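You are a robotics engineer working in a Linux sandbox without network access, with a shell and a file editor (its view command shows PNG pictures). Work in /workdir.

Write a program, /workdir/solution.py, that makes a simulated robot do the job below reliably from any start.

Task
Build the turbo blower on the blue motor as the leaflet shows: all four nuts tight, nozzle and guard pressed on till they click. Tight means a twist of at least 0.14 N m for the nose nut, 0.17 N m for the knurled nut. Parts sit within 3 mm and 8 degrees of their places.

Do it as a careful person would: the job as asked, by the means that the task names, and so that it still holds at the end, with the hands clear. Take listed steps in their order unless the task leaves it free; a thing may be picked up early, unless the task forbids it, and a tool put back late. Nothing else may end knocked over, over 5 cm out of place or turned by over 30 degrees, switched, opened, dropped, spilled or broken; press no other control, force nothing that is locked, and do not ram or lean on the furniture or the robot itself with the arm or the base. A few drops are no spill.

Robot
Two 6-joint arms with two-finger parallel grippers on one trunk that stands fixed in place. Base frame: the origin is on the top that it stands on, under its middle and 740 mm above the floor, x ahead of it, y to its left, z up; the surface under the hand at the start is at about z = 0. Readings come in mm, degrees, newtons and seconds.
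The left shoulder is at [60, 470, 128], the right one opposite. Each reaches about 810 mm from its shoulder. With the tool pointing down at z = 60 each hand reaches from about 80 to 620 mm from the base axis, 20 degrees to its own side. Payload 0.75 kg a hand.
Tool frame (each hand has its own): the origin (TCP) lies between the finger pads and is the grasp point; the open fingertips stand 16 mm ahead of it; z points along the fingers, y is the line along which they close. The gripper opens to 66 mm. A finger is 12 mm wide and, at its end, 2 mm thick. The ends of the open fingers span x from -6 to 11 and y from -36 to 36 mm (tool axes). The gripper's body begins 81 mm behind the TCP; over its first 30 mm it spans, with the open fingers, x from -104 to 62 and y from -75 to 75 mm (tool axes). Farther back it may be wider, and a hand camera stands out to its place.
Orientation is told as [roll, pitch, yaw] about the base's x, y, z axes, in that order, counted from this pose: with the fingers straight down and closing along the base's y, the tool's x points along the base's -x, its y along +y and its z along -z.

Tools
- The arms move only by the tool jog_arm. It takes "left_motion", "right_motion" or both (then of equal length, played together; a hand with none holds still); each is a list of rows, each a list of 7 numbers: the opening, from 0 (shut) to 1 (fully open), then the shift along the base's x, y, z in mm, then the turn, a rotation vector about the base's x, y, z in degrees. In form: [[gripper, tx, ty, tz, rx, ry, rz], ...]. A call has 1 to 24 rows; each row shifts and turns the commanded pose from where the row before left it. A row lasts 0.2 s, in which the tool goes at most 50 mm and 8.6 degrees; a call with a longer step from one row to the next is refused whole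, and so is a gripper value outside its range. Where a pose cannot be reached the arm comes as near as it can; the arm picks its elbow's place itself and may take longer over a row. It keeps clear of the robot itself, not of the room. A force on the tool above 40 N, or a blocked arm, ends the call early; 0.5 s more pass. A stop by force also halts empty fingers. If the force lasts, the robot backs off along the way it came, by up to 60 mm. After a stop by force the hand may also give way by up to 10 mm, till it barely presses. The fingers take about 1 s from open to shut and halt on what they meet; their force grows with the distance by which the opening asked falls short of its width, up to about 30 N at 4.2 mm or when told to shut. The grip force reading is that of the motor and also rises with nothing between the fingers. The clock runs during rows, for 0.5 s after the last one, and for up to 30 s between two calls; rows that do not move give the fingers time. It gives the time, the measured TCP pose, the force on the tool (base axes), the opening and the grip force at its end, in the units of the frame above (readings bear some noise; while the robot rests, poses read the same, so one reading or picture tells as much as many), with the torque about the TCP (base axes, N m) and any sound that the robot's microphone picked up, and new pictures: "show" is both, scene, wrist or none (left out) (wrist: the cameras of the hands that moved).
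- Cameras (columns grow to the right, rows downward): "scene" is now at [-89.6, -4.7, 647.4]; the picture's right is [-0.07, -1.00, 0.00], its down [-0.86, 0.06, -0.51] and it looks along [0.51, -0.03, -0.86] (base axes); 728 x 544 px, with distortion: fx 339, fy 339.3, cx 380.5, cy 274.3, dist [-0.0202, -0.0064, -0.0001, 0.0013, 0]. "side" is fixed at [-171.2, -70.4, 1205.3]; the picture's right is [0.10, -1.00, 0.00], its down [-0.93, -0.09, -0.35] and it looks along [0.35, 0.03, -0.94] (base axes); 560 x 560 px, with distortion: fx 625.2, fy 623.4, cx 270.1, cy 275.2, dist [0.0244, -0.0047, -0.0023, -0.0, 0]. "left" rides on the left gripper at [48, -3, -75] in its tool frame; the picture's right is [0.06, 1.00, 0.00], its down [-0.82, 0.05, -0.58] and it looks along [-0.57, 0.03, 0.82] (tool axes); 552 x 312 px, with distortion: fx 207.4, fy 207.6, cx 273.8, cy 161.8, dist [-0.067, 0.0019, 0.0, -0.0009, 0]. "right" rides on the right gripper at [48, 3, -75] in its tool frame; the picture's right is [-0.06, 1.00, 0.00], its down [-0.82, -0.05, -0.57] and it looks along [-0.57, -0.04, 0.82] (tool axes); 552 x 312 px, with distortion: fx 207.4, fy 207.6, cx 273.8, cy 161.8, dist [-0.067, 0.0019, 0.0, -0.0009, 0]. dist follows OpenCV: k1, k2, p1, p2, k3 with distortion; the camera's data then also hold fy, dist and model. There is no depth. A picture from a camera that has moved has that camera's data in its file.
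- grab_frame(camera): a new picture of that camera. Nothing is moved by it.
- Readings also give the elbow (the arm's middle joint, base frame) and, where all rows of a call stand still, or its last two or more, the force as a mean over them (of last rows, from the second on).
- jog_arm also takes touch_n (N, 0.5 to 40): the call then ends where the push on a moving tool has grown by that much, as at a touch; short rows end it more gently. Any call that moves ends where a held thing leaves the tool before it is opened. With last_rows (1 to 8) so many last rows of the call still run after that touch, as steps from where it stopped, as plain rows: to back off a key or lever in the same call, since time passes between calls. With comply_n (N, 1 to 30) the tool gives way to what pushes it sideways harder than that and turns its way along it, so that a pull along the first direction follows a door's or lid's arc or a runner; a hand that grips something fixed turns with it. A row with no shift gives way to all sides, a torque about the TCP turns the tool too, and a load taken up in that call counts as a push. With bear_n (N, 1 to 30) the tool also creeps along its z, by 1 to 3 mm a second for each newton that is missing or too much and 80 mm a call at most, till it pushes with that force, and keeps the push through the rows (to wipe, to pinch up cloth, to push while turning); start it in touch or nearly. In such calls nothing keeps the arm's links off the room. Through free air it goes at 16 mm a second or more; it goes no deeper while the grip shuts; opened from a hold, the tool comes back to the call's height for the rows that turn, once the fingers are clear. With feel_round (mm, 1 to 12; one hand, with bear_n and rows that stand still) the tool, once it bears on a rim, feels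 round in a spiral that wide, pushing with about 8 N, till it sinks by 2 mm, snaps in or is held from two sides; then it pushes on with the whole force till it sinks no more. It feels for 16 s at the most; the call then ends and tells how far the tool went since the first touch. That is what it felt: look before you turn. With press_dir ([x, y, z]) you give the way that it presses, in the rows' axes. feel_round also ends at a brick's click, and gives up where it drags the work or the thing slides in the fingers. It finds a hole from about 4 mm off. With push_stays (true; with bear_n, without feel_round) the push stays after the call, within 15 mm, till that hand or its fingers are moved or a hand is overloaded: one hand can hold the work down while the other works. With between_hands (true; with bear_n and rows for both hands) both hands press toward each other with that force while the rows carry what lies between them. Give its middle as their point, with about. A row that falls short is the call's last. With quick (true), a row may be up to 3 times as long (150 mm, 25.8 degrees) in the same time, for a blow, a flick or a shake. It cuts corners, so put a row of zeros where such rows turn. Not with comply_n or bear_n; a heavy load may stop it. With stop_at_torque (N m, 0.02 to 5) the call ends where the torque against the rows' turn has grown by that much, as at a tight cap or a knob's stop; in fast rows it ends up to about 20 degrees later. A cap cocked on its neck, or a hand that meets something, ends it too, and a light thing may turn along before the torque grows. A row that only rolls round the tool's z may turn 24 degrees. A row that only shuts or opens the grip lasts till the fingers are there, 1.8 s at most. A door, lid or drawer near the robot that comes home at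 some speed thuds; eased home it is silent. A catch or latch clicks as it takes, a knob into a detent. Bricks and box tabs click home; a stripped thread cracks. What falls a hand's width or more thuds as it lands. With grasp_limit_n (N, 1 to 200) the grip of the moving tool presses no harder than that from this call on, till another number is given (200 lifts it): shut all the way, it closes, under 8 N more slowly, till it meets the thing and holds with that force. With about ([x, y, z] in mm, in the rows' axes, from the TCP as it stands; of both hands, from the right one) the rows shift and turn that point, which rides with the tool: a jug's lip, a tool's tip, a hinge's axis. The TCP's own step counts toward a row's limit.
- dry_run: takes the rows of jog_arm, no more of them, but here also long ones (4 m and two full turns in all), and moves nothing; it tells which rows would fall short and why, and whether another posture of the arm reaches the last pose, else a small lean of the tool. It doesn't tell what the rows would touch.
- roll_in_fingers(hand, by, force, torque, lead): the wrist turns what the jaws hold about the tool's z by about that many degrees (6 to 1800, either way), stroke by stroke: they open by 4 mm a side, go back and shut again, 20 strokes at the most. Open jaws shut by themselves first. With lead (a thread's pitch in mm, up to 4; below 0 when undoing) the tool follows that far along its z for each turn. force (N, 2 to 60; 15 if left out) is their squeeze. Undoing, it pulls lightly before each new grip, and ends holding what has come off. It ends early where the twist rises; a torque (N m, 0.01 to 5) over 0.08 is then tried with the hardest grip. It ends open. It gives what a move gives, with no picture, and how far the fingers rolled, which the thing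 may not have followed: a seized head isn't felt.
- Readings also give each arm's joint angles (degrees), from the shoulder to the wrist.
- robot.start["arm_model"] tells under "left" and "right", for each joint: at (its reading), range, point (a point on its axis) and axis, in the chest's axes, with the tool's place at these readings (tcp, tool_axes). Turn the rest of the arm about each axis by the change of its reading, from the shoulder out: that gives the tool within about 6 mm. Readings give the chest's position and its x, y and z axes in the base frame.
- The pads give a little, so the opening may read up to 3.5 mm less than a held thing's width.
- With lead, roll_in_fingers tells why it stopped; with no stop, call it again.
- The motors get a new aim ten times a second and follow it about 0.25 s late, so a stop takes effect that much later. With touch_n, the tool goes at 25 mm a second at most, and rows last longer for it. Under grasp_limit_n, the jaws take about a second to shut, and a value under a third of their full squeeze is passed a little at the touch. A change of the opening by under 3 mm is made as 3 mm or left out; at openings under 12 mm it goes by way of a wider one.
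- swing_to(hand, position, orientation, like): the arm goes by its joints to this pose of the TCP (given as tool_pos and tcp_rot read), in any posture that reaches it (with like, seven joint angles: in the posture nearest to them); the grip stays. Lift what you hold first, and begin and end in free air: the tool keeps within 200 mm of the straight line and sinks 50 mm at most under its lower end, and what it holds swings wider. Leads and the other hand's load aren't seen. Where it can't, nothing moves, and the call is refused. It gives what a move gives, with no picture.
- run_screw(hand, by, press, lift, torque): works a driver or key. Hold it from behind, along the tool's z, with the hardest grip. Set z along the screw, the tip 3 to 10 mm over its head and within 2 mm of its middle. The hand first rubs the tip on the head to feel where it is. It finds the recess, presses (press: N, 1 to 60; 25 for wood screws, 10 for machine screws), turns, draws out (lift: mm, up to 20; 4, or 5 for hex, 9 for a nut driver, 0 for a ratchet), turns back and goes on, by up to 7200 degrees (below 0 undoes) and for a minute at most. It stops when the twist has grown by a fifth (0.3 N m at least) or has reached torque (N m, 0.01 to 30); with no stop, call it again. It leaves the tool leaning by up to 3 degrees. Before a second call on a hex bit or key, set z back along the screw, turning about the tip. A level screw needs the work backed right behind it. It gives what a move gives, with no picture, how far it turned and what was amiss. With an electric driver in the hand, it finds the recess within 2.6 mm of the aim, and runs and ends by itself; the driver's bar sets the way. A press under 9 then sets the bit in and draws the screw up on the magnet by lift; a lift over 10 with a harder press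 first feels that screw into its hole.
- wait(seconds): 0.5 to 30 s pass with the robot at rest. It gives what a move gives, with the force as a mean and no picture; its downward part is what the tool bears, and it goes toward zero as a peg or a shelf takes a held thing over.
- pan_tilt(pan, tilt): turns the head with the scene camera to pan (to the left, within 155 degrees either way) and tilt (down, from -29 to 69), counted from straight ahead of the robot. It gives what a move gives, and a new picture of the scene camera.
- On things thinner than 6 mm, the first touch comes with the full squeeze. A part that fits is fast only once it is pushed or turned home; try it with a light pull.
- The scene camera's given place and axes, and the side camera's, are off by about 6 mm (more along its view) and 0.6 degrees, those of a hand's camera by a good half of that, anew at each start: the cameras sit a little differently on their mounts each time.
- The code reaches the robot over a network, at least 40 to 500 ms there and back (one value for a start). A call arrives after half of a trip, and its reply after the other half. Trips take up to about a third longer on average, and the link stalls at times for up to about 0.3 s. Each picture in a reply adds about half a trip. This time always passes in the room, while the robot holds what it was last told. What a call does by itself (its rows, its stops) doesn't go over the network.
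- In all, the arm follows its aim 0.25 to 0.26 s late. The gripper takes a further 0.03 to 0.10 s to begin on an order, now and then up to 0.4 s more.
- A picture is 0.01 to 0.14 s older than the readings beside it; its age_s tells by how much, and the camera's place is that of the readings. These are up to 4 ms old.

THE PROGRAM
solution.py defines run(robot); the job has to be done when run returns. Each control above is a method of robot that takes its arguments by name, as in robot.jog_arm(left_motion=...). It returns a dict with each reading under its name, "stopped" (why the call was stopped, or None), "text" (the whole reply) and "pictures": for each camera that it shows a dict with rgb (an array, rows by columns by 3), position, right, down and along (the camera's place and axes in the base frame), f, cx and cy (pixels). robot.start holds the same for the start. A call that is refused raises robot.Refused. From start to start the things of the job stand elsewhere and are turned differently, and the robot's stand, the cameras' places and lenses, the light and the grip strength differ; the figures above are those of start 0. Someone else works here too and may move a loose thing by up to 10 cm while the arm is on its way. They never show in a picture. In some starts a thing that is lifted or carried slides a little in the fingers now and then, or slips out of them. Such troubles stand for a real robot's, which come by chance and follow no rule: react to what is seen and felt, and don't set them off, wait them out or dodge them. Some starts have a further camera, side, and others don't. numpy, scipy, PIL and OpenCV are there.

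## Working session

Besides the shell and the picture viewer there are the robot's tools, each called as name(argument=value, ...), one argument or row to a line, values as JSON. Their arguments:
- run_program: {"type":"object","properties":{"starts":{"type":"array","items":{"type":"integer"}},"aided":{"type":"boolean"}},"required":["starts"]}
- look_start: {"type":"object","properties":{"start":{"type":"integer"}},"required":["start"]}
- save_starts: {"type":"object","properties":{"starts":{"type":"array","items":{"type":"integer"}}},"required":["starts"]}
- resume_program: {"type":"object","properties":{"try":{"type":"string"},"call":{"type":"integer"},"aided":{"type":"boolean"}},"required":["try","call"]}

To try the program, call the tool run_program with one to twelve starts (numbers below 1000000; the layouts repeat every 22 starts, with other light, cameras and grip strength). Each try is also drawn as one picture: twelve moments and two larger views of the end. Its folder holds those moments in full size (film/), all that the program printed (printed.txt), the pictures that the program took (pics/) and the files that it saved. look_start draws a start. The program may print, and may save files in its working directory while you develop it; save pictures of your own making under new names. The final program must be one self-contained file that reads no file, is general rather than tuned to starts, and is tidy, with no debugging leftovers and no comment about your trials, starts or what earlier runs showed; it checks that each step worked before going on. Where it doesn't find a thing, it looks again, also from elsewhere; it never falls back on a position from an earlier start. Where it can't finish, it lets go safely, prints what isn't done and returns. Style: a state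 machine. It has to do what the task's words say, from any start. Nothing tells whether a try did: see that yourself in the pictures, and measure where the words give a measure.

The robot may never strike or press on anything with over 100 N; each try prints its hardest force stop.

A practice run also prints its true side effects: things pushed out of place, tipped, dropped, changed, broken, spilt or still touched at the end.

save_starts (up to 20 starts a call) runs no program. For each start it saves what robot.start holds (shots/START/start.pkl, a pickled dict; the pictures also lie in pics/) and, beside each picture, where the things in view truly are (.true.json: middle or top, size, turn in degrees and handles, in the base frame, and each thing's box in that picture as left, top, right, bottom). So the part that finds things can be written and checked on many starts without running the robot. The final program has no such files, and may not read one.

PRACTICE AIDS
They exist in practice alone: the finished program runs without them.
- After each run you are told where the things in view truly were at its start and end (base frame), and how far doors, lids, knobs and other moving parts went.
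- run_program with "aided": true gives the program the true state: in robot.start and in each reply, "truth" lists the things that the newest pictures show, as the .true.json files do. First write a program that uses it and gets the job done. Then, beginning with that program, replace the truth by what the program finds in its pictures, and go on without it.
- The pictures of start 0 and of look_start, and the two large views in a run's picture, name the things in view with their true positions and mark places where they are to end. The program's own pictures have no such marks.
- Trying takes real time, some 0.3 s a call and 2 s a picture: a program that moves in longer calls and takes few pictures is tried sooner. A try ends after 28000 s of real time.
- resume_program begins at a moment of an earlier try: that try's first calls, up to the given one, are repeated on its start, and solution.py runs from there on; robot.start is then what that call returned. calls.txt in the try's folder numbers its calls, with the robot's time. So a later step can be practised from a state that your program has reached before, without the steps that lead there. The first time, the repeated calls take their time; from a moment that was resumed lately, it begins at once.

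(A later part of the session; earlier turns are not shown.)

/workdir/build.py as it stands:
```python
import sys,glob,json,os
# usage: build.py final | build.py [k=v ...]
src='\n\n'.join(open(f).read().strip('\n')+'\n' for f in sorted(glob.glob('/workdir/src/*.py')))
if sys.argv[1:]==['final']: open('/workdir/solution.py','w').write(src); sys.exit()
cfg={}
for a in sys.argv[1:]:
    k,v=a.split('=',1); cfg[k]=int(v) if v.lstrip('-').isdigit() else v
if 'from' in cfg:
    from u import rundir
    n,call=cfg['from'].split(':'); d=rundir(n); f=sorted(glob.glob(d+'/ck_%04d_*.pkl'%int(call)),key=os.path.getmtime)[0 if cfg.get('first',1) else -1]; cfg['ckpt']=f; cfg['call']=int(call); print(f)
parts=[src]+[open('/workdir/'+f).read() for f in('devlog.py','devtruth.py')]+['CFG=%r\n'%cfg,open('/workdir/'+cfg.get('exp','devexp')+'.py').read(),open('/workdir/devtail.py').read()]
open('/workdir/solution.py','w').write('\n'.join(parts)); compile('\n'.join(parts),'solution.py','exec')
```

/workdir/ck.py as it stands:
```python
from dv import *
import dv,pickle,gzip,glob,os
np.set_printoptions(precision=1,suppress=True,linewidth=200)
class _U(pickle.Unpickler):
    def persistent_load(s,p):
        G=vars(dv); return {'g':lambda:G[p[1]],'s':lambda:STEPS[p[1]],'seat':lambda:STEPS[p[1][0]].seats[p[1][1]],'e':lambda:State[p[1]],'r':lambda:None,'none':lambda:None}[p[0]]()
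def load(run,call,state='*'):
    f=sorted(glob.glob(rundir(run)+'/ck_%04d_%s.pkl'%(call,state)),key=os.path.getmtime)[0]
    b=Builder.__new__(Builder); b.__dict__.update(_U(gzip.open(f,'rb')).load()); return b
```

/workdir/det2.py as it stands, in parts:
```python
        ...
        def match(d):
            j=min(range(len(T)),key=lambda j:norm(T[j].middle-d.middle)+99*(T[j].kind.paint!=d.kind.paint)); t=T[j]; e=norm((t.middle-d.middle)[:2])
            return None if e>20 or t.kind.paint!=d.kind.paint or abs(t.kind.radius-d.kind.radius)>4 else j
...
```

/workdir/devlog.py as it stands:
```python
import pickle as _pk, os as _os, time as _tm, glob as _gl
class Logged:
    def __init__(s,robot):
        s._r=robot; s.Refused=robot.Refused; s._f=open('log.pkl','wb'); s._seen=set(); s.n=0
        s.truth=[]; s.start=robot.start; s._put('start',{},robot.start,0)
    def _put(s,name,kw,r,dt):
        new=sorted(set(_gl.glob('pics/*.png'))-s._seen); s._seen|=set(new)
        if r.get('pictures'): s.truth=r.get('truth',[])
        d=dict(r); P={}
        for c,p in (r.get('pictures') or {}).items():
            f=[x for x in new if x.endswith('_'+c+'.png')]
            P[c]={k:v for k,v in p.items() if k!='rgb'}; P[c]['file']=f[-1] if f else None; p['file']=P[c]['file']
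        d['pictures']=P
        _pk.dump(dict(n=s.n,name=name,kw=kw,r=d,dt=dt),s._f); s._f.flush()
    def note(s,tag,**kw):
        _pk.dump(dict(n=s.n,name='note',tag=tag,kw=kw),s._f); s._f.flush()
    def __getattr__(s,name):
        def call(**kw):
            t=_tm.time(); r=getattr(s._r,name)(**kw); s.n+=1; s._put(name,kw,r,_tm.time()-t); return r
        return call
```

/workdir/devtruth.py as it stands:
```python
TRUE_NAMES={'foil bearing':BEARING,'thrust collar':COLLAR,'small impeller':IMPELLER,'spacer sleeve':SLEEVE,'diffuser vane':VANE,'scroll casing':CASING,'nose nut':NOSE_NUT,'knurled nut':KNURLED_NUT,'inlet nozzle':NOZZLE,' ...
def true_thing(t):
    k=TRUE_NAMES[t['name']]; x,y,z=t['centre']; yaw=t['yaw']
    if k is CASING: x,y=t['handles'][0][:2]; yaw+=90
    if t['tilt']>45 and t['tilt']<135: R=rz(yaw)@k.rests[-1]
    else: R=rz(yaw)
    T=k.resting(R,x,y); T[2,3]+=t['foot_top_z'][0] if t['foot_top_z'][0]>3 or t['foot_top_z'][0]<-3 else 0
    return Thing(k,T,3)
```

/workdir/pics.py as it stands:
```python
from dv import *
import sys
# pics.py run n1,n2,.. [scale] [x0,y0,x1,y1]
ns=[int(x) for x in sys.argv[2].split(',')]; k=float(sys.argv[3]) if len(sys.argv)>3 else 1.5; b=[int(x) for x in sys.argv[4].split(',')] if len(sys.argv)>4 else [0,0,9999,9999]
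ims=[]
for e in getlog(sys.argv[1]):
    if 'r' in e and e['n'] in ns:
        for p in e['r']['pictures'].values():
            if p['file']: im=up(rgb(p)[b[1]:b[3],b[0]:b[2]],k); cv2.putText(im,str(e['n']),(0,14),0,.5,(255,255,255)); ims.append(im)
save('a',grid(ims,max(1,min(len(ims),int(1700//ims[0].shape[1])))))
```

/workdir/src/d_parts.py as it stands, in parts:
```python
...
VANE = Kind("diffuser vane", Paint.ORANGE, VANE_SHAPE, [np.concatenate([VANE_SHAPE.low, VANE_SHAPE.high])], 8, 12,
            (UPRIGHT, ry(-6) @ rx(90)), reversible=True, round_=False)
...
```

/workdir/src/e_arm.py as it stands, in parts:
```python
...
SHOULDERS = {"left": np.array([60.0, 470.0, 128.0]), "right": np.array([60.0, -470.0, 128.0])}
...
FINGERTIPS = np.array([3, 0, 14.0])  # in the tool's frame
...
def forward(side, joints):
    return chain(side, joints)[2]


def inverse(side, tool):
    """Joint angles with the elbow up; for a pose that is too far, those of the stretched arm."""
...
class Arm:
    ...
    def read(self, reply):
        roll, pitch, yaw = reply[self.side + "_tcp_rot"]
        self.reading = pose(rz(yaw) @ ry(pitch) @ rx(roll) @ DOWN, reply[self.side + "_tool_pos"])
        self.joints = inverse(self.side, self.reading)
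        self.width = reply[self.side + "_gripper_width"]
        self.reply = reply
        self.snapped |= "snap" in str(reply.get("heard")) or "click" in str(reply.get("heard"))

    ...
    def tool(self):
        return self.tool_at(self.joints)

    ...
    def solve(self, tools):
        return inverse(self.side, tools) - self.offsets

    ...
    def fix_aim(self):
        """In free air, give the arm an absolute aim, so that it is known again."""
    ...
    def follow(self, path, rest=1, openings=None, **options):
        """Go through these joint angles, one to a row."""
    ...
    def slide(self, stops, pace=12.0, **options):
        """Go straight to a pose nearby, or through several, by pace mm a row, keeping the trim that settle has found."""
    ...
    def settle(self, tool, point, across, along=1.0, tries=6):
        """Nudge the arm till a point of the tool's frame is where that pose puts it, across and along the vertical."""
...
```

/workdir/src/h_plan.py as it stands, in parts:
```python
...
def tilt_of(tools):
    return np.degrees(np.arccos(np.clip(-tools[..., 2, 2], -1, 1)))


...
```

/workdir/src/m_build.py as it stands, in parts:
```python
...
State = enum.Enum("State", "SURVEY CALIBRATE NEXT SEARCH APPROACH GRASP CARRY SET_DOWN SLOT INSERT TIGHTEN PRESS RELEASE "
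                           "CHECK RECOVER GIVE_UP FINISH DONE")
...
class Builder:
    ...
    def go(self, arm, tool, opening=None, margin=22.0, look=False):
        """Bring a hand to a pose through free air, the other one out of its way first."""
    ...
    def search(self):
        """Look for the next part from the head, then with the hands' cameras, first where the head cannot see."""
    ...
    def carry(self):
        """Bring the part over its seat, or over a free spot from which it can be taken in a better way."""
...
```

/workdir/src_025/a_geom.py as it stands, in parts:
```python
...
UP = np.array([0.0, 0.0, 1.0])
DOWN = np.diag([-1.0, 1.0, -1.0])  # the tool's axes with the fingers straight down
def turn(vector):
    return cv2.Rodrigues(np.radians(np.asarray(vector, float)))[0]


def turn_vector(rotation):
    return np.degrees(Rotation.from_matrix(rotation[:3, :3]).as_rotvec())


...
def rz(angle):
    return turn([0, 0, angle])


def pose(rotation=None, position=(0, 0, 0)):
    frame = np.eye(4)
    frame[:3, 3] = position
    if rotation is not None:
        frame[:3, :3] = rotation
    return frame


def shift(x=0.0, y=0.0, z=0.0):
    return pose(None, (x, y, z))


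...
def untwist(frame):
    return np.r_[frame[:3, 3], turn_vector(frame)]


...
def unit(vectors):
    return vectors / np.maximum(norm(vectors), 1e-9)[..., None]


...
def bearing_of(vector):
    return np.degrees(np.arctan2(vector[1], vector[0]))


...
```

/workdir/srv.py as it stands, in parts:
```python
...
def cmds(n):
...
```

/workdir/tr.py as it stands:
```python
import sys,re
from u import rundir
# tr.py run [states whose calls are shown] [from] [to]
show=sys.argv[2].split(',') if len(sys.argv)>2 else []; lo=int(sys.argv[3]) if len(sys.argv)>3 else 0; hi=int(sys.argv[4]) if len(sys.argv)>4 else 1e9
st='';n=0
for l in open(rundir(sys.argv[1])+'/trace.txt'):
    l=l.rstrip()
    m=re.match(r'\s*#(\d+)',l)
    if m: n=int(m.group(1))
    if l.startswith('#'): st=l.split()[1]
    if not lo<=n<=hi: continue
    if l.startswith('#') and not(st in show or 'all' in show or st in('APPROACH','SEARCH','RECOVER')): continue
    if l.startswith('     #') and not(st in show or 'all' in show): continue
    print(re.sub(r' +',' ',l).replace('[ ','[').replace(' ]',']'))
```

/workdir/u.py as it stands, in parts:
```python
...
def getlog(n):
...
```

```bash
cd /workdir && cat > vs2.py <<'E'
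import sys,re,glob
import numpy as np
R=[]
for d in sorted(glob.glob('runs/%03d_start*'%int(sys.argv[1]))):
    L=open(d+'/trace.txt').read().split('\n')
    for i,l in enumerate(L):
        if re.match(r'#\d+ SLOT',l):
            j=i+1
            while not L[j].startswith(('#','!!')): j+=1
            C=[(int(re.search(r'rows (\d+)',x).group(1)),np.array(re.search(r'rel \[([^\]]*)\]',x).group(1).split(),float),x.split()[1]) for x in L[i+1:j] if 'rel [' in x]
            ends=[k-1 for k,c in enumerate(C) if c[0]>=12]
            if C[-1][0]<12: ends.append(len(C)-1)
            for n,k in enumerate(ends):
                ok=k==len(C)-1
                R.append((d.split('start')[1],l.split()[0],n,ok,C[k][2],np.array([c[1][:3] for c in C[k-6:k+1]])))
R.sort(key=lambda r:r[5][1][1])
for r in R:
    a=r[5]
    if not r[3] or abs(a[1][1])>1.3 or a[6][2]>1.2: print('%2s %4s %d %s %s hover y %.1f z %.1f | dip y %.1f z %.1f | sw y %.1f z %.1f| fwd %.1f %.1f %.1f | end %.1f %.1f %.1f'%(r[0],r[1],r[2],'ok ' if r[3] else 'BAD',r[4],a[0][1],a[0][2],a[1][1],a[1][2],a[2][1],a[2][2],*a[3],*a[6]))
A=np.array([r[5] for r in R if r[3]]); print('ok mean',A.mean(0).round(1).tolist(),'std',A.std(0).round(1).tolist())
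E
python vs2.py 28
```

```text
17 #122 0 BAD l hover y -1.8 z 12.6 | dip y -2.9 z 4.9 | sw y -1.8 z 4.9| fwd -1.5 -1.4 4.5 | end -1.7 -0.1 4.5
 9  #90 0 ok  l hover y -0.4 z 12.2 | dip y -2.4 z 6.8 | sw y -1.7 z 6.8| fwd 3.8 -1.3 6.2 | end 0.8 0.2 -1.2
 7  #94 0 ok  l hover y -0.8 z 14.9 | dip y -1.9 z 7.3 | sw y -1.4 z 5.6| fwd 2.2 -0.6 4.2 | end 0.0 -0.5 -2.1
 9  #67 0 ok  l hover y -0.7 z 13.7 | dip y -1.9 z 6.7 | sw y -1.9 z 6.6| fwd 0.5 -0.9 4.3 | end 0.1 -1.0 -0.4
 0 #134 0 ok  l hover y 0.5 z 12.3 | dip y -1.8 z 6.7 | sw y -0.7 z 5.1| fwd 0.9 -0.4 4.7 | end -0.3 -0.0 -0.4
17 #213 0 ok  r hover y -0.2 z 14.3 | dip y -0.8 z 5.9 | sw y -0.1 z 5.8| fwd -2.0 0.6 3.4 | end -3.5 -0.2 1.4
17  #46 0 BAD l hover y -0.3 z 15.7 | dip y -0.7 z 5.9 | sw y -0.1 z 5.3| fwd 0.8 -0.1 3.2 | end 0.2 0.6 2.3
 2  #87 0 BAD l hover y -0.8 z 12.9 | dip y -0.3 z 7.1 | sw y -0.3 z 6.9| fwd 0.5 -0.8 6.9 | end 0.9 -1.0 8.3
 4 #117 0 BAD l hover y -0.7 z 13.3 | dip y -0.2 z 8.0 | sw y -0.1 z 7.9| fwd 0.1 0.6 4.6 | end -1.7 0.6 2.6
 6 #308 1 BAD r hover y 0.3 z 13.8 | dip y -0.2 z 7.4 | sw y 0.6 z 7.4| fwd 4.3 1.8 7.2 | end 1.6 1.8 8.6
 4 #117 1 BAD l hover y -0.1 z 14.7 | dip y 0.0 z 7.6 | sw y 0.1 z 7.6| fwd -0.3 0.8 4.5 | end -1.7 0.8 2.4
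10 #115 1 ok  r hover y -0.6 z 13.0 | dip y 0.1 z 6.0 | sw y 1.0 z 6.4| fwd -0.7 0.5 2.6 | end -1.8 0.9 1.6
 8  #88 0 BAD r hover y 0.0 z 15.1 | dip y 0.1 z 8.4 | sw y 0.8 z 7.8| fwd -0.6 0.9 7.9 | end 0.6 0.6 2.1
 4 #141 0 ok  l hover y 0.2 z 11.3 | dip y 0.2 z 7.9 | sw y 0.1 z 7.9| fwd -1.2 0.2 5.3 | end -1.9 0.3 2.0
 6  #86 0 BAD l hover y 0.4 z 16.0 | dip y 0.4 z 10.3 | sw y -0.4 z 7.5| fwd -2.3 -0.7 8.5 | end -2.8 -0.5 5.0
 6 #308 0 BAD r hover y -0.2 z 11.7 | dip y 0.7 z 7.3 | sw y 0.5 z 7.3| fwd 3.4 1.8 7.2 | end 1.2 2.2 8.7
 8  #88 1 ok  r hover y -0.1 z 13.4 | dip y 0.7 z 8.7 | sw y 0.7 z 8.7| fwd 3.4 0.2 7.5 | end 1.2 0.7 1.3
 4  #42 0 ok  l hover y 0.7 z 15.6 | dip y 0.8 z 9.0 | sw y 0.4 z 8.1| fwd 0.4 0.6 6.5 | end -0.5 0.5 1.9
10 #115 0 BAD r hover y 0.4 z 12.4 | dip y 1.0 z 6.7 | sw y 0.9 z 6.8| fwd -1.2 1.3 4.7 | end -3.9 0.9 5.2
 6 #272 1 BAD r hover y -0.7 z 13.6 | dip y 1.0 z 9.7 | sw y 1.5 z 9.6| fwd 5.5 2.5 9.5 | end 3.1 2.8 10.5
 6 #328 0 BAD r hover y 0.1 z 11.4 | dip y 1.0 z 8.0 | sw y 0.9 z 8.1| fwd 4.1 2.0 7.8 | end 0.7 2.2 9.2
10 #244 0 ok  r hover y 0.7 z 13.1 | dip y 1.4 z 7.2 | sw y 1.2 z 7.2| fwd 4.2 1.0 6.1 | end 0.5 -0.1 -0.1
17 #122 1 BAD l hover y 0.3 z 14.6 | dip y 1.4 z 5.5 | sw y -0.7 z 5.6| fwd -1.2 2.1 5.8 | end -2.5 2.6 6.3
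 6 #328 1 BAD r hover y -0.5 z 11.2 | dip y 1.4 z 8.3 | sw y 2.8 z 8.5| fwd 4.4 4.7 8.3 | end 2.1 4.5 9.7
 6 #130 0 ok  r hover y 0.6 z 14.2 | dip y 1.7 z 8.1 | sw y 1.2 z 7.7| fwd -1.4 0.5 3.7 | end -1.9 1.0 1.2
 6 #249 1 BAD r hover y -0.3 z 13.1 | dip y 1.9 z 9.0 | sw y 2.3 z 9.0| fwd 5.7 2.8 8.7 | end 2.9 2.7 10.1
 9 #179 0 ok  l hover y -0.3 z 14.7 | dip y 2.0 z 7.7 | sw y 0.5 z 5.6| fwd 1.6 1.0 6.5 | end -0.0 0.2 -0.6
 6 #249 0 BAD r hover y 0.2 z 14.1 | dip y 2.1 z 8.6 | sw y 1.6 z 8.6| fwd 2.2 3.3 8.2 | end 0.6 3.2 9.9
 6 #272 0 BAD r hover y -0.3 z 12.9 | dip y 2.1 z 9.6 | sw y 2.1 z 9.7| fwd 3.3 3.3 9.3 | end 1.1 3.8 10.8
ok mean [[10.9, -0.0, 13.2], [11.0, 0.0, 6.6], [10.9, 0.1, 6.4], [0.5, 0.0, 3.9], [-0.3, 0.1, 2.7], [-0.7, 0.0, -0.2], [-0.6, 0.0, -0.4]] std [[0.4, 0.4, 1.3], [0.9, 0.8, 1.0], [1.0, 0.8, 0.9], [1.3, 0.5, 1.4], [0.9, 0.5, 1.6], [0.9, 0.5, 1.3], [0.8, 0.5, 1.1]]
```

```bash
cd /workdir && cat > t.py <<'E'
from ck import *
b=load('28_6',249,'SLOT'); print(b.room.motor[:3,3], carry(b.choice.part,VANE.middle), untwist(b.hold), tilt_of(b.choice.tool), b.arm.solve(b.choice.tool), b.arm.offsets)
E
python t.py; grep on_motor runs/028_start6/trace.txt | cut -c1-250; python pics.py 28_6 249,259,268,272 3 150,60,400,260
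```

```text
[ 271.  -100.2   82.5] [ 270.5 -152.2   87.8] [ -4.8   0.4  26.2 178.9   4.2  16.8] 10.698769566444732 [ 63.4   8.3 105.1 -13.4  65.4 -84.5] [-1.3  0.2 -0.5  1.8  2.1 -1. ]
   on_motor diffuser vane share 0.71 n 54 seen 1.00 [-0.7  0.1 -0.7 -0.2  0.2  0.5] near 0.71 far 0.95 [ 0.7 -0.4 -2.7 -1.1 -0.9  0.5] at [321.5 -89.7  87.1] TRUE c[321. -89.  88.] z[ 76. 100.] yaw 74 tilt 0
   on_motor diffuser vane share 0.70 n 44 seen 1.00 [-0.2  0.4  0.2 -0.1  0.  -0. ] near 0.70 far 0.83 [-0.9  1.9 -1.2  3.8  5.4  0.9] at [249.1 -53.6  88. ] TRUE c[247. -53.  88.] z[ 76. 100.] yaw 176 tilt 0
   on_motor diffuser vane share 0.75 n 55 seen 1.00 [ 0.3  0.3 -0.  -0.  -0.1  0.1] near 0.75 far 0.75 [ 1.8  0.   1.4 -1.  -1.3  0.8] at [293.7 -53.5  87.8] TRUE c[293. -53.  88.] z[ 76. 100.] yaw 124 tilt 0
   on_motor diffuser vane share 0.83 n 63 seen 1.00 [-0.9  0.2 -0.3  0.9 -0.2  0.1] near 0.83 far 0.86 [-0.7  0.6 -0.8  2.3 -0.1  0.2] at [ 229.9 -131.3   87.5] TRUE c[ 230. -133.   88.] z[ 76. 100.] yaw -81 tilt 0
   on_motor diffuser vane share 0.86 n 54 seen 1.00 [-0.6  0.2 -0.5 -0.1  0.2 -0.3] near 0.86 far 0.94 [-0.6 -0.9 -1.  -2.7  1.  -0.3] at [ 310.8 -133.    87.3] TRUE c[ 311. -132.   88.] z[ 76. 100.] yaw 22 tilt 0
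   on_motor diffuser vane share 0.81 n 59 seen 1.00 [ 0.4 -0.5 -0.   0.3  0.   0.4] near 0.81 far 0.81 [ 1.  -0.3 -0.3  0.7 -1.4  0.3] at [219.7 -88.   87.8] TRUE c[219. -88.  88.] z[ 76. 100.] yaw -132 tilt 0
   on_motor diffuser vane share 0.66 n 43 seen 0.96 [ 0.5  0.3 -0.2 -0.1  0.2  0.7] near 0.66 far 0.82 [ 1.1 -0.   4.5  0.   6.  -0.8] at [ 271.2 -152.2   87.6] TRUE c[ 270. -152.   88.] z[ 76. 100.] yaw -30 tilt 0
```

View /workdir/v/a.png

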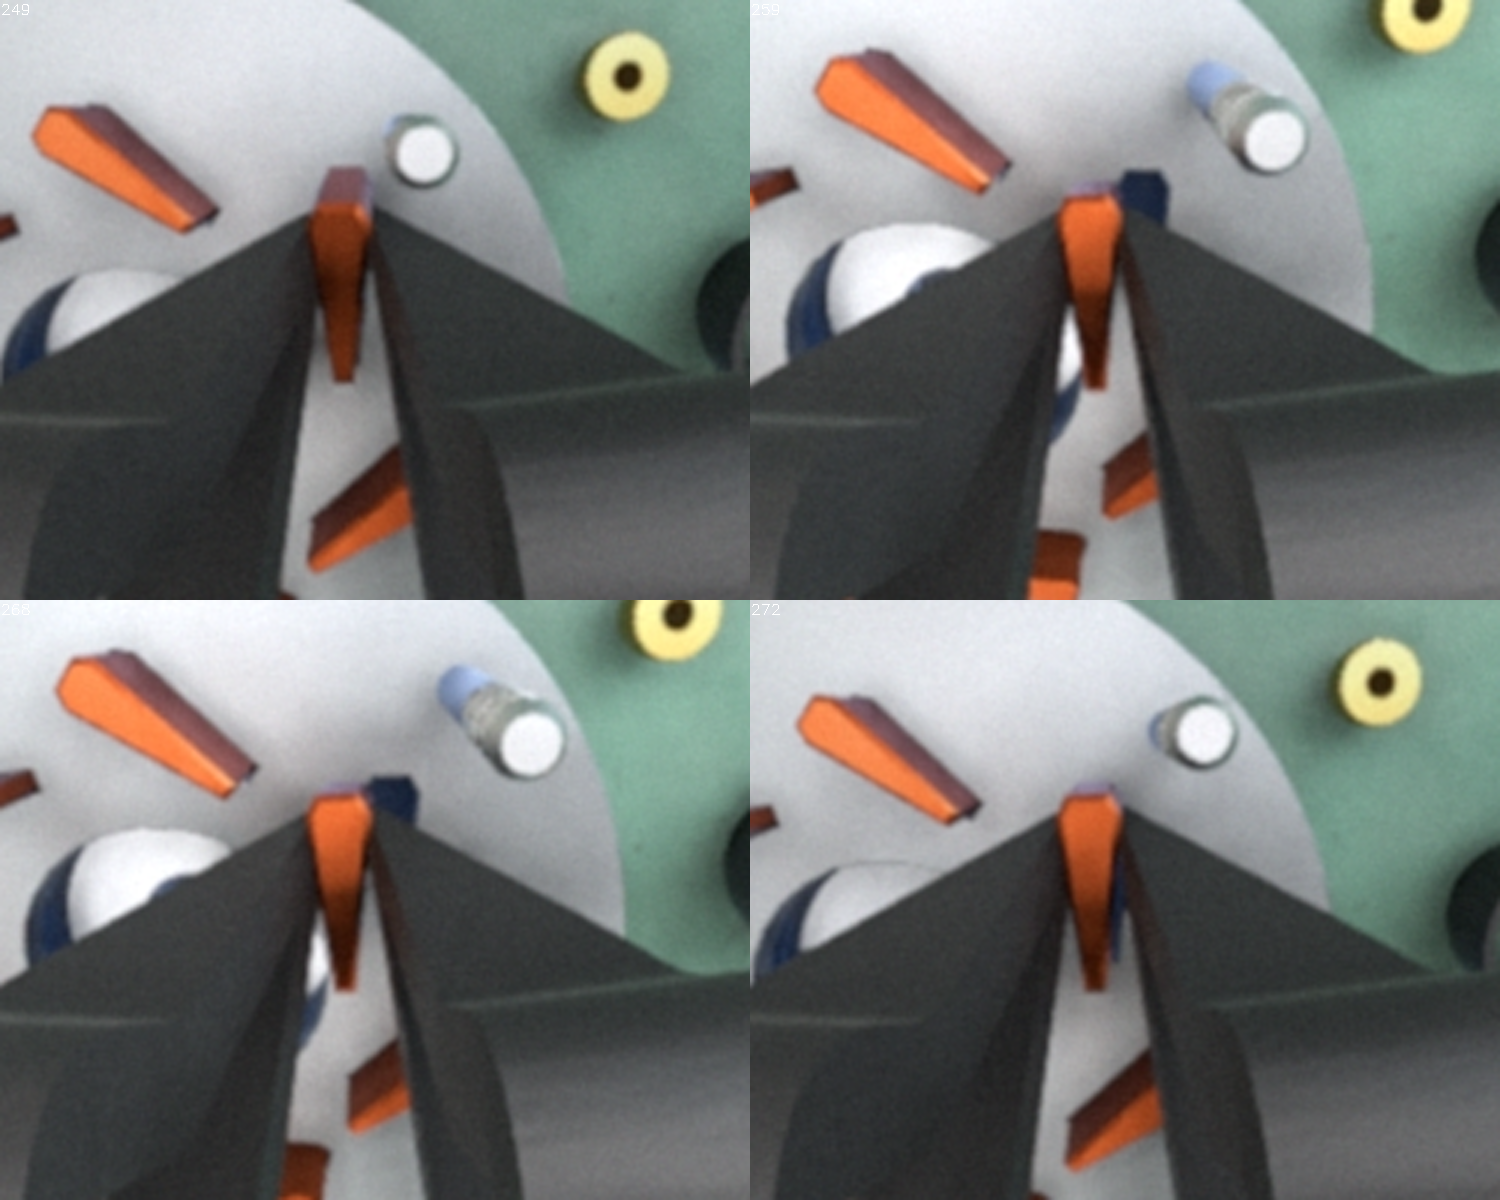

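```bash
cd /workdir && grep -n "on_motor" runs/028_start*/trace.txt | grep -v "tilt [01]$" | cut -c1-250; python tr.py 28_8 SLOT,RELEASE,CHECK 140 206 | grep -B12 -E "TRUE c\[2(69|70)\. +-3[89]" | cut -c1-200 | sed 's/ w [67].[0-9] gf [23][0-9]//; s/diffuser vane//' | tail -16
```

```text
runs/028_start8/trace.txt:93:   on_motor diffuser vane share 0.54 n 41 seen 1.00 [ 0.7  0.4  0.4  0.   0.2 -0.6] near 0.54 far 0.67 [-4.1  0.1  4.4  0.  11.5  0.5] at [268.4 -45.2  88.2] TRUE c[269. -39.  90.] z[ 76. 104.] yaw -132 tilt 8
```

```bash
cd /workdir && sed -n 72,93p runs/028_start8/trace.txt | cut -c1-220 | sed 's/ \+/ /g; s/diffuser vane//'
```

```text
 #63 l rows 3 w 7.3 gf 33 F [-3. 1. 3.] rel [-0.5 -1.2 -0.2 -0.1 0.5 -0.2] 
 #64 l rows 2 w 7.3 gf 33 F [-1. 2. -9.] rel [-1.5 -1.5 -8.1 -0. -0.1 -0.1] 
 #65 l rows 8 w 7.3 gf 33 F [-0. 0. -8.] rel [ -1. -2. -57.9 0.1 -0.2 0.1] 
 in_hand  share 0.72 n 58 seen 1.00 [ 0.4 0.3 0.9 -0.1 0.7 -1.8] near 0.72 far 0.70 [-0.5 0.4 0.9 0.1 8.2 -1.7] at [422.2 347.5 70.6] TRUE c[417. 355. 72.] z[58. 86.] yaw -15 tilt 9
#65 CARRY  left 6 cpu 31
 #66 l rows 24 w 7.3 gf 33 F [ 10. -19. 4.] rel [ 9.2 -1.9 24.6 0.2 -8.1 0.3] 
 in_hand  share 0.59 n 47 seen 1.00 [-0.3 -0.1 0.5 -0.4 0.1 -0.7] near 0.59 far 0.71 [-1.6 -0.2 0.5 -1.8 11.3 -0.5] at [262.9 -48.7 112.9] TRUE c[263. -43. 115.] z[103. 127.] yaw -132 tilt 1
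#66 SLOT  left 6 cpu 31
 #67 l rows 3 w 7.3 gf 33 F [ 11. -22. 5.] rel [10.1 -1.9 15.3 0. -8.1 0.2] 
 #68 l rows 2 w 7.3 gf 34 F [-10. 23. -6.] rel [11.4 0.3 11.9 -0.2 -7.8 0.2] 
 #69 l rows 5 w 7.3 gf 33 F [ 7. -13. 15.] rel [11.9 0.4 6.3 -0.2 -7.9 -0.1] 
 #70 l rows 5 w 7.3 gf 33 F [-11. 22. -2.] rel [12.2 0.3 6.3 -0.1 -8.2 -0.4] 
 #71 l rows 7 w 7.3 gf 33 F [ 9. -23. 5.] rel [ 1.6 -0.3 5.2 -0. -8.4 -0.1] 
 #72 l rows 5 w 7.3 gf 33 F [ 8. -19. 0.] rel [ 1.3 -0.6 3.4 -0. -7.1 -0.3] 
 #73 l rows 4 w 7.3 gf 33 F [-11. 24. -2.] rel [ 0.8 -0.5 -0.2 0. -0.2 -0.3] 
 #74 l rows 5 w 7.3 gf 34 F [-1. 4. 8.] rel [ 0.4 -0.5 -0.2 -0.1 0. -0.6] 
#74 RELEASE  left 6 cpu 31
 #75 l rows 3 w 16.2 gf 0 F [-5. 14. 0.] at [264. -50. 100.] 
 #76 l rows 4 w 16.2 gf 0 F [-10. 25. -6.] at [264. -50. 126.] 
#76 CHECK  left 6 cpu 31
 #77 l rows 1 w 16.2 gf 0 F [-7. 18. -4.] at [264. -50. 126.] 
 on_motor  share 0.54 n 41 seen 1.00 [ 0.7 0.4 0.4 0. 0.2 -0.6] near 0.54 far 0.67 [-4.1 0.1 4.4 0. 11.5 0.5] at [268.4 -45.2 88.2] TRUE c[269. -39. 90.] z[ 76. 104.] yaw -132 tilt 8
```

```bash
cd /workdir && cat > stiff2.py <<'E'
from srv import *
np.set_printoptions(precision=2,suppress=True,linewidth=200)
def jac(h,q):
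    T=forward(h,q); J=[]
    for i in range(6):
        U=forward(h,q+np.eye(6)[i]*0.01); J.append(np.r_[(U[:3,3]-T[:3,3])/1000/np.radians(0.01),turn_vector(U[:3,:3]@T[:3,:3].T)/0.01])
    return np.array(J)
for run in ('28_0','28_6','28_17','25_3','25_2'):
    L={e['n']:e['r'] for e in getlog(run) if 'r' in e}; X=[];Y=[];Z=[]
    for o in cmds(run):
        r=L[o['n']]; h=o['h']; W=np.r_[r[h+'_contact_force'],r[h+'_torque']]
        X.append(o['q']-o['c']); Y.append(jac(h,o['q'])@W)
    X=np.array(X);Y=np.array(Y)
    print(run,*['%.2f+%.2f(%.2f/%.2f)'%(*np.polyfit(X[:,i],Y[:,i],1),np.std(Y[:,i]-np.polyval(np.polyfit(X[:,i],Y[:,i],1),X[:,i])),np.std(Y[:,i])) for i in range(6)])
    print('   inv',[round(1/np.polyfit(Y[:,i],X[:,i],1)[0],2) for i in range(6)])
E
python stiff2.py; python tr.py 25_3 PRESS | grep -A22 PRESS | cut -c1-190 | grep -v -E "stock|APPROACH|examine|sharpen|in_hand" | head -60
```

```text
28_0 1.16+-0.05(0.74/0.78) 0.60+-0.66(2.07/2.19) 2.28+-0.28(3.40/3.73) 0.09+-0.01(0.26/0.26) -0.90+0.06(2.79/2.83) 0.02+0.00(0.04/0.04)
   inv [np.float64(10.65), np.float64(5.63), np.float64(13.28), np.float64(18.77), np.float64(-40.08), np.float64(0.73)]
28_6 1.29+-0.01(0.63/0.69) 1.38+-1.49(2.07/2.53) 3.62+-1.49(2.91/3.61) 0.43+-0.02(0.35/0.38) -0.83+0.13(2.08/2.11) 0.01+0.00(0.04/0.04)
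   inv [np.float64(8.37), np.float64(4.19), np.float64(10.3), np.float64(3.71), np.float64(-31.05), np.float64(1.13)]
28_17 0.65+0.04(0.77/0.78) 0.76+-0.76(1.95/2.12) 3.46+-1.07(3.16/3.78) -0.01+-0.02(0.27/0.27) -1.11+0.00(2.57/2.60) 0.04+-0.00(0.04/0.04)
   inv [np.float64(21.16), np.float64(4.94), np.float64(11.47), np.float64(-74.71), np.float64(-43.15), np.float64(0.46)]
25_3 0.63+0.01(0.51/0.53) 0.77+-0.84(1.91/2.04) 3.97+-1.65(2.49/3.25) -0.02+0.01(0.22/0.22) -1.58+-0.23(2.11/2.17) 0.10+-0.00(0.05/0.06)
   inv [np.float64(11.29), np.float64(6.32), np.float64(9.62), np.float64(-96.08), np.float64(-27.71), np.float64(0.28)]
25_2 1.41+0.04(0.48/0.53) 1.01+-1.23(2.08/2.30) 5.40+-2.10(2.38/3.50) 0.16+-0.01(0.22/0.23) -1.82+-0.20(2.14/2.21) 0.11+0.00(0.05/0.06)
   inv [np.float64(7.16), np.float64(5.52), np.float64(10.04), np.float64(8.27), np.float64(-28.2), np.float64(0.27)]
#51 PRESS foil bearing left 18 cpu 22
 #52 l rows 3 w 33.9 gf 0 F [-4. 7. -3.] rel [-1.7 1. 2.8 0.6 0.1 -0.2]
 #53 l rows 4 w 33.9 gf 0 F [1. -0. -8.] tips [-2.6 1.6 34.1] tw -0.05 rolled 149
 #54 l rows 3 w 17.1 gf 0 F [6. -7. -2.] tips [-2.7 0.8 37.7] tw -0.01 rolled 149
 #55 l rows 2 w 17.1 gf 0 F [1. -2. 5.] tips [-2.2 0.8 29.5] tw 0.03 rolled 150
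 #56 l rows 4 w 16.8 gf 0 F [4. -8. 13.] tips [-2. 1.4 22.7] tw -0.01 rolled 149
 #57 l rows 8 w 16.8 gf 0 F [6. -8. 16.] tips [-1.9 1.3 22.7] tw 0.02 rolled 150 {'bear_n': 8, 'press_dir': [0, 0, -1]}
 on_motor foil bearing share 0.56 n 75 seen 1.00 [-0.5 -1. -0.1 0.1 0.2 0.] near 0.56 far 0.61 [2.2 -1.6 8.3 1.5 2.3 0.] at [323.8 50.1 58.9] TRUE c[320. 50. 59.] z[48. 70.] yaw 125 tilt 0
 on_motor thrust collar share 0.78 n 146 seen 1.00 [-0.6 -0.1 -0.5 0.1 -0.1 0.] near 0.78 far 0.76 [-0.2 -0.1 -1.9 0.2 -0.1 -0.] at [323.6 51.1 77.3] TRUE c[320. 50. 78.] z[70. 86.] yaw 92 t
 on_motor diffuser vane share 0.69 n 42 seen 1.00 [-0.9 0.2 -0.7 -0.1 -0.1 0.1] near 0.69 far 0.82 [-0.7 -1. -2.8 -3.6 4. -0.2] at [374.4 61.8 87.1] TRUE c[371. 61. 88.] z[76. 100.] yaw 73 t
--
#753 PRESS nozzle left 2 cpu 71
 #754 l rows 3 w 66.1 gf 0 F [11. -16. 6.] rel [-0.1 -0.1 4.5 -0.6 0. -0.1]
 #755 l rows 6 w 66.1 gf 0 F [-12. 19. -9.] tips [0.2 -0.1 48.5] tw -0.02 rolled -60
 #756 l rows 3 w 39.9 gf 0 F [-3. 4. 0.] tips [0.2 -0.3 48.5] tw 0.02 rolled -60
 #757 l rows 2 w 39.9 gf 0 F [-9. 12. -5.] tips [2.8 1.4 48.6] tw 0.07 rolled -59
 #758 l rows 2 w 39.9 gf 0 F [-10. 18. -9.] tips [1.6 -1.3 48.4] tw 0.01 rolled -60
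 #759 l rows 5 w 39.9 gf 0 F [14. -21. 8.] tips [1.9 -1.2 34.] tw -0.02 rolled -60
 #760 l rows 8 w 39.2 gf 0 F [8. -10. 9.] tips [1.4 -0.2 28.5] tw -0.03 rolled -59 {'bear_n': 8, 'press_dir': [0, 0, -1]}
 #761 l rows 8 w 38.5 gf 0 F [10. -12. 21.] tips [1.7 0.1 27.3] tw -0.04 rolled -59 {'bear_n': 14, 'press_dir': [0, 0, -1]}
 #762 l rows 8 w 38.1 gf 0 F [7. -8. 27.] tips [1.9 0.3 26.2] tw -0.04 rolled -59 {'bear_n': 19, 'press_dir': [0, 0, -1]} snap
 on_motor nozzle share 0.88 n 176 seen 0.73 [0.5 0.7 -1.7 0.2 0.1 -0.] near 0.88 far 0.89 [0.6 0.7 -1.9 0.2 -0. -0.] at [324.8 51.8 160.8]
#797 PRESS guard left 1 cpu 74
 #798 l rows 8 w 14.3 gf 30 F [9. -17. 14.] rel [-0.5 0. 1.8 -1. -0.5 0.] {'bear_n': 8, 'press_dir': [0, 0, -1]}
 #799 l rows 8 w 14.3 gf 30 F [9. -14. 21.] rel [-0.4 -0. 1.3 -2.2 -1.3 0.] {'bear_n': 14, 'press_dir': [0, 0, -1]}
 #800 l rows 8 w 14.7 gf 30 F [7. -10. 27.] rel [0. -0. 0.3 -3.1 -1.9 0.3] {'bear_n': 19, 'press_dir': [0, 0, -1]} snap
 on_motor guard share 0.80 n 101 seen 0.80 [-0.4 0.6 0.7 0.4 -0.7 0.] near 0.80 far 0.83 [-0.4 0.6 0.6 0.7 -1.3 0.] at [323.7 51.6 185.5]
```

```bash
cd /workdir && ls runs/025_start2/ | grep ck_00[2-6] | head -12; cat > exp_k.py <<'E'
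def jac(h,q):
    T=forward(h,q); J=[]
    for i in range(6):
        U=forward(h,q+np.eye(6)[i]*0.01); J.append(np.r_[(U[:3,3]-T[:3,3])/1000/np.radians(0.01),turn_vector(U[:3,:3]@T[:3,:3].T)/0.01])
    return np.array(J)
class Dev(Builder):
    def stop(s): return False
    def one(s):
        np.set_printoptions(precision=2)
        arm=s.arms[0]; spot=carry(s.room.motor,(-40,55,0)); out=unit((spot-SHOULDERS['left'])*(1,1,0))
        for tilt,kw in ((0,1.0),(15,1.0),(15,0.4),(-10,0.6)):
            R=turn(np.cross(out,UP)*tilt)@rz(bearing_of(out)+90)@DOWN
            T=pose(R,spot)@shift(-3,0,-16)
            s.go(arm,shift(z=15)@T,0); arm.slide(shift(z=4)@T,4); arm.settle(shift(z=4)@T,FINGERTIPS,1,2); arm.slide(shift(z=-1)@T,2)
            q0=arm.joints.copy(); aim0=inverse('left',arm.aim)
            for F in (0,8,16,24,30,36):
                tau=jac('left',q0)@np.r_[0,0,-F,np.cross(arm.tool[:3,:3]@(3,0,16)/1000,(0,0,-F))]
                q=arm.solve(shift(z=-1)@T)+arm.trim+tau/np.array([10,10,10,kw,kw,kw])
                try: arm.follow(np.linspace(arm.goal,q,4)[1:],rest=2)
                except Halted as e: print('RES halted'); break
                r=arm.reply
                print('RES',tilt,kw,F,'dev',inverse('left',arm.aim)-arm.joints,'dq',arm.joints-q0,'tau',tau[[1,2,4]],'F',np.round([out@r['left_contact_force'],r['left_contact_force'][2]]),'tip',np.round([out@(carry(arm.tool,(3,0,16))-spot),carry(arm.tool,(3,0,16))[2]-spot[2]],1))
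            arm.fix_aim(); arm.slide(shift(z=20)@T,4)
        return State.DONE
E
python build.py exp=exp_k from=25_2:$(ls runs/025_start2/ | grep ck_00.._NEXT | head -1 | cut -c4-7 | sed 's/^0*//')
```

```text
ck_0035_NEXT.pkl
ck_0036_APPROACH.pkl
ck_0037_GRASP.pkl
ck_0042_CARRY.pkl
ck_0043_INSERT.pkl
ck_0049_PRESS.pkl
ck_0054_RELEASE.pkl
ck_0055_CHECK.pkl
ck_0056_NEXT.pkl
ck_0057_APPROACH.pkl
ck_0059_GRASP.pkl
ck_0065_CARRY.pkl
/workdir/runs/025_start2/ck_0035_NEXT.pkl
```

resume_program(
  try="runs/025_start2",
  call=35,
  aided=true,
)

```text
start 2: the program ran to its end; ended at 222 s after 44 calls; force stops 0; side effects: none; picture: runs/029_start2/film.png
truly, at the start (base frame, mm): foil bearing middle [191.0, 250.0, 11.0], turned -141.0 degrees; thrust collar middle [276.0, 487.0, 8.0], turned 101.0 degrees; small impeller middle [-37.0, 239.0, 23.0], turned 121.0 degrees; spacer sleeve middle [467.0, 223.0, 8.0], turned 94.0 degrees; diffuser vane middle [269.0, 176.0, 12.0], turned -146.0 degrees; diffuser vane middle [398.0, 163.0, 12.0], turned -48.0 degrees; diffuser vane middle [391.0, 346.0, 12.0], turned 109.0 degrees; diffuser vane middle [241.0, 341.0, 12.0], turned -61.0 degrees; diffuser vane middle [462.0, 464.0, 12.0], turned -180.0 degrees; diffuser vane middle [92.0, 44.0, 12.0], turned -143.0 degrees; diffuser vane middle [348.0, 170.0, 12.0], turned 146.0 degrees; scroll casing middle [386.0, -131.0, 35.0], turned 80.0 degrees; nose nut middle [338.0, -301.0, 10.0], turned 150.0 degrees; knurled nut middle [158.0, -306.0, 9.0], turned 104.0 degrees; knurled nut middle [144.0, -127.0, 9.0], turned -35.0 degrees; knurled nut middle [202.0, -113.0, 9.0], turned 161.0 degrees
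truly, at the end (base frame, mm): foil bearing middle [191.0, 250.0, 11.0], turned -141.0 degrees; thrust collar middle [276.0, 487.0, 8.0], turned 101.0 degrees; small impeller middle [-37.0, 239.0, 23.0], turned 121.0 degrees; spacer sleeve middle [467.0, 223.0, 8.0], turned 94.0 degrees; diffuser vane middle [269.0, 176.0, 12.0], turned -146.0 degrees; diffuser vane middle [398.0, 163.0, 12.0], turned -48.0 degrees; diffuser vane middle [391.0, 346.0, 12.0], turned 109.0 degrees; diffuser vane middle [241.0, 341.0, 12.0], turned -61.0 degrees; diffuser vane middle [462.0, 464.0, 12.0], turned -180.0 degrees; diffuser vane middle [92.0, 44.0, 12.0], turned -143.0 degrees; diffuser vane middle [348.0, 170.0, 12.0], turned 146.0 degrees; scroll casing middle [386.0, -131.0, 35.0], turned 80.0 degrees; nose nut middle [338.0, -301.0, 10.0], turned 150.0 degrees; knurled nut middle [158.0, -306.0, 9.0], turned 104.0 degrees; knurled nut middle [144.0, -127.0, 9.0], turned -35.0 degrees; knurled nut middle [202.0, -113.0, 9.0], turned 161.0 degrees
end DONE left 18 built 0 calls 79 [] 0
```

```bash
cd /workdir && grep RES $(ls -d runs/029*)/trace.txt | sed 's/ \+/ /g; s/\[ /[/g'
```

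```text
RES 0 1.0 0 dev [0.08 -0.05 0.68 -0.06 -0.74 0.39] dq [-0. -0.06 0.09 0.01 -0.13 -0. ] tau [0. 0. 0.] F [6. 17.] tip [1.1 0.6]
RES 0 1.0 8 dev [0.09 0.54 0.52 -0.11 -0.22 0.4 ] dq [-0.01 -0.33 0.47 0.03 -0.65 -0.01] tau [3.24 2.25 -0. ] F [7. 20.] tip [1.1 0.6]
RES 0 1.0 16 dev [0.09 0.93 0.66 -0.15 -0.09 0.1 ] dq [-0.01 -0.39 0.56 0.03 -0.77 0.28] tau [6.48 4.49 0. ] F [8. 23.] tip [1.1 0.6]
RES 0 1.0 24 dev [0.04 1.41 0.67 -0.08 0.18 0.01] dq [0.04 -0.54 0.77 -0.07 -1.04 0.37] tau [9.73 6.74 0. ] F [0. 18.] tip [1. 0.6]
RES 0 1.0 30 dev [0.04 1.65 0.84 -0.11 0.19 0.01] dq [0.04 -0.54 0.77 -0.07 -1.04 0.37] tau [12.16 8.43 0.01] F [1. 22.] tip [1. 0.6]
RES 0 1.0 36 dev [0.04 1.9 1.01 -0.13 0.19 0.01] dq [0.04 -0.54 0.77 -0.07 -1.04 0.37] tau [14.59 10.11 0.01] F [8. 30.] tip [1. 0.6]
RES 15 1.0 0 dev [-0.14 0.2 0.36 0.1 -0.69 -0.21] dq [0. 0. 0. 0. 0. 0.] tau [0. 0. 0.] F [1. 18.] tip [0.1 0.7]
RES 15 1.0 8 dev [-0.14 0.64 0.45 0.05 0.43 -0.22] dq [0.01 -0.11 0.18 0.01 -0.27 0. ] tau [3.23 2.61 0.45] F [4. 14.] tip [0.1 0.7]
RES 15 1.0 16 dev [-0.09 0.97 0.72 -0.13 0.87 -0.11] dq [-0.05 -0.11 0.17 0.16 -0.26 -0.12] tau [6.47 5.23 0.9 ] F [4. 16.] tip [0.1 0.7]
RES 15 1.0 24 dev [-0.1 1.3 0.98 -0.12 1.32 -0.25] dq [-0.03 -0.11 0.17 0.12 -0.26 0.02] tau [9.7 7.84 1.35] F [5. 14.] tip [0.1 0.7]
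RES 15 1.0 30 dev [-0.13 1.56 1.16 -0.07 1.66 -0.52] dq [-0.01 -0.12 0.19 0.04 -0.27 0.28] tau [12.13 9.81 1.69] F [14. 21.] tip [-0. 0.7]
RES 15 1.0 36 dev [-0.06 1.8 1.36 -0.29 2.02 -0.26] dq [-0.08 -0.11 0.2 0.23 -0.28 0.02] tau [14.56 11.77 2.03] F [15. 21.] tip [-0. 0.6]
RES 15 0.4 0 dev [0.06 0.36 0.14 -0.02 -0.42 -0.19] dq [-0.01 -0.02 0.02 0. -0. -0.01] tau [0. 0. 0.] F [1. 16.] tip [-0.2 0.8]
RES 15 0.4 8 dev [0.09 0.71 0.38 -0.17 1.12 -0.26] dq [-0.04 -0.04 0.04 0.11 -0. 0.02] tau [3.23 2.62 0.46] F [2. 9.] tip [-0.3 0.8]
RES 15 0.4 16 dev [0.04 1.09 0.68 -0.13 1.89 -0.49] dq [0.01 -0.08 0.02 0.04 0.36 0.21] tau [6.47 5.24 0.91] F [11. 13.] tip [-1.4 0.9]
RES 15 0.4 24 dev [0.03 1.39 1.2 -0.07 1.71 -0.68] dq [0.02 -0.03 -0.24 -0.06 1.68 0.38] tau [9.7 7.86 1.37] F [9. 15.] tip [-4.7 0.8]
RES 15 0.4 30 dev [0.06 1.68 1.36 -0.19 2.43 -0.72] dq [-0.01 -0.08 -0.2 0.04 1.79 0.41] tau [12.12 9.81 1.7 ] F [16. 19.] tip [-5.3 0.8]
RES 15 0.4 36 dev [0.05 1.97 1.62 -0.22 2.59 -0.65] dq [0. -0.12 -0.26 0.03 2.48 0.32] tau [14.54 11.77 2.04] F [22. 22.] tip [-7.5 0.8]
RES -10 0.6 0 dev [0.07 0.12 0.51 -0.04 -0.82 -0.07] dq [-0.01 -0.08 0.12 0. -0.13 -0.01] tau [0. 0. 0.] F [7. 17.] tip [-0.2 1. ]
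RES -10 0.6 8 dev [0.05 0.49 0.62 -0.06 -1.19 -0.07] dq [0.01 -0.13 0.2 0.01 -0.27 0.01] tau [3.23 1.98 -0.3 ] F [5. 22.] tip [-0.1 0.9]
RES -10 0.6 16 dev [0.06 0.96 0.62 -0.07 -1.44 -0.06] dq [-0. -0.28 0.41 0.02 -0.53 -0. ] tau [6.46 3.96 -0.6 ] F [3. 25.] tip [-0.2 0.9]
RES -10 0.6 24 dev [0.05 1.35 0.72 -0.06 -1.81 0.13] dq [0.01 -0.35 0.5 -0.01 -0.65 -0.18] tau [9.69 5.95 -0.91] F [-1. 32.] tip [-0.2 0.9]
RES -10 0.6 30 dev [0.03 1.73 0.68 -0.06 -1.94 0.22] dq [0.03 -0.49 0.69 -0.02 -0.91 -0.26] tau [12.12 7.43 -1.13] F [-0. 36.] tip [-0.2 0.9]
RES -10 0.6 36 dev [0.03 2.04 0.74 -0.07 -2.19 0.23] dq [0.02 -0.56 0.78 -0.01 -1.03 -0.27] tau [14.54 8.92 -1.36] F [-2. 40.] tip [-0.1 0.9]
```

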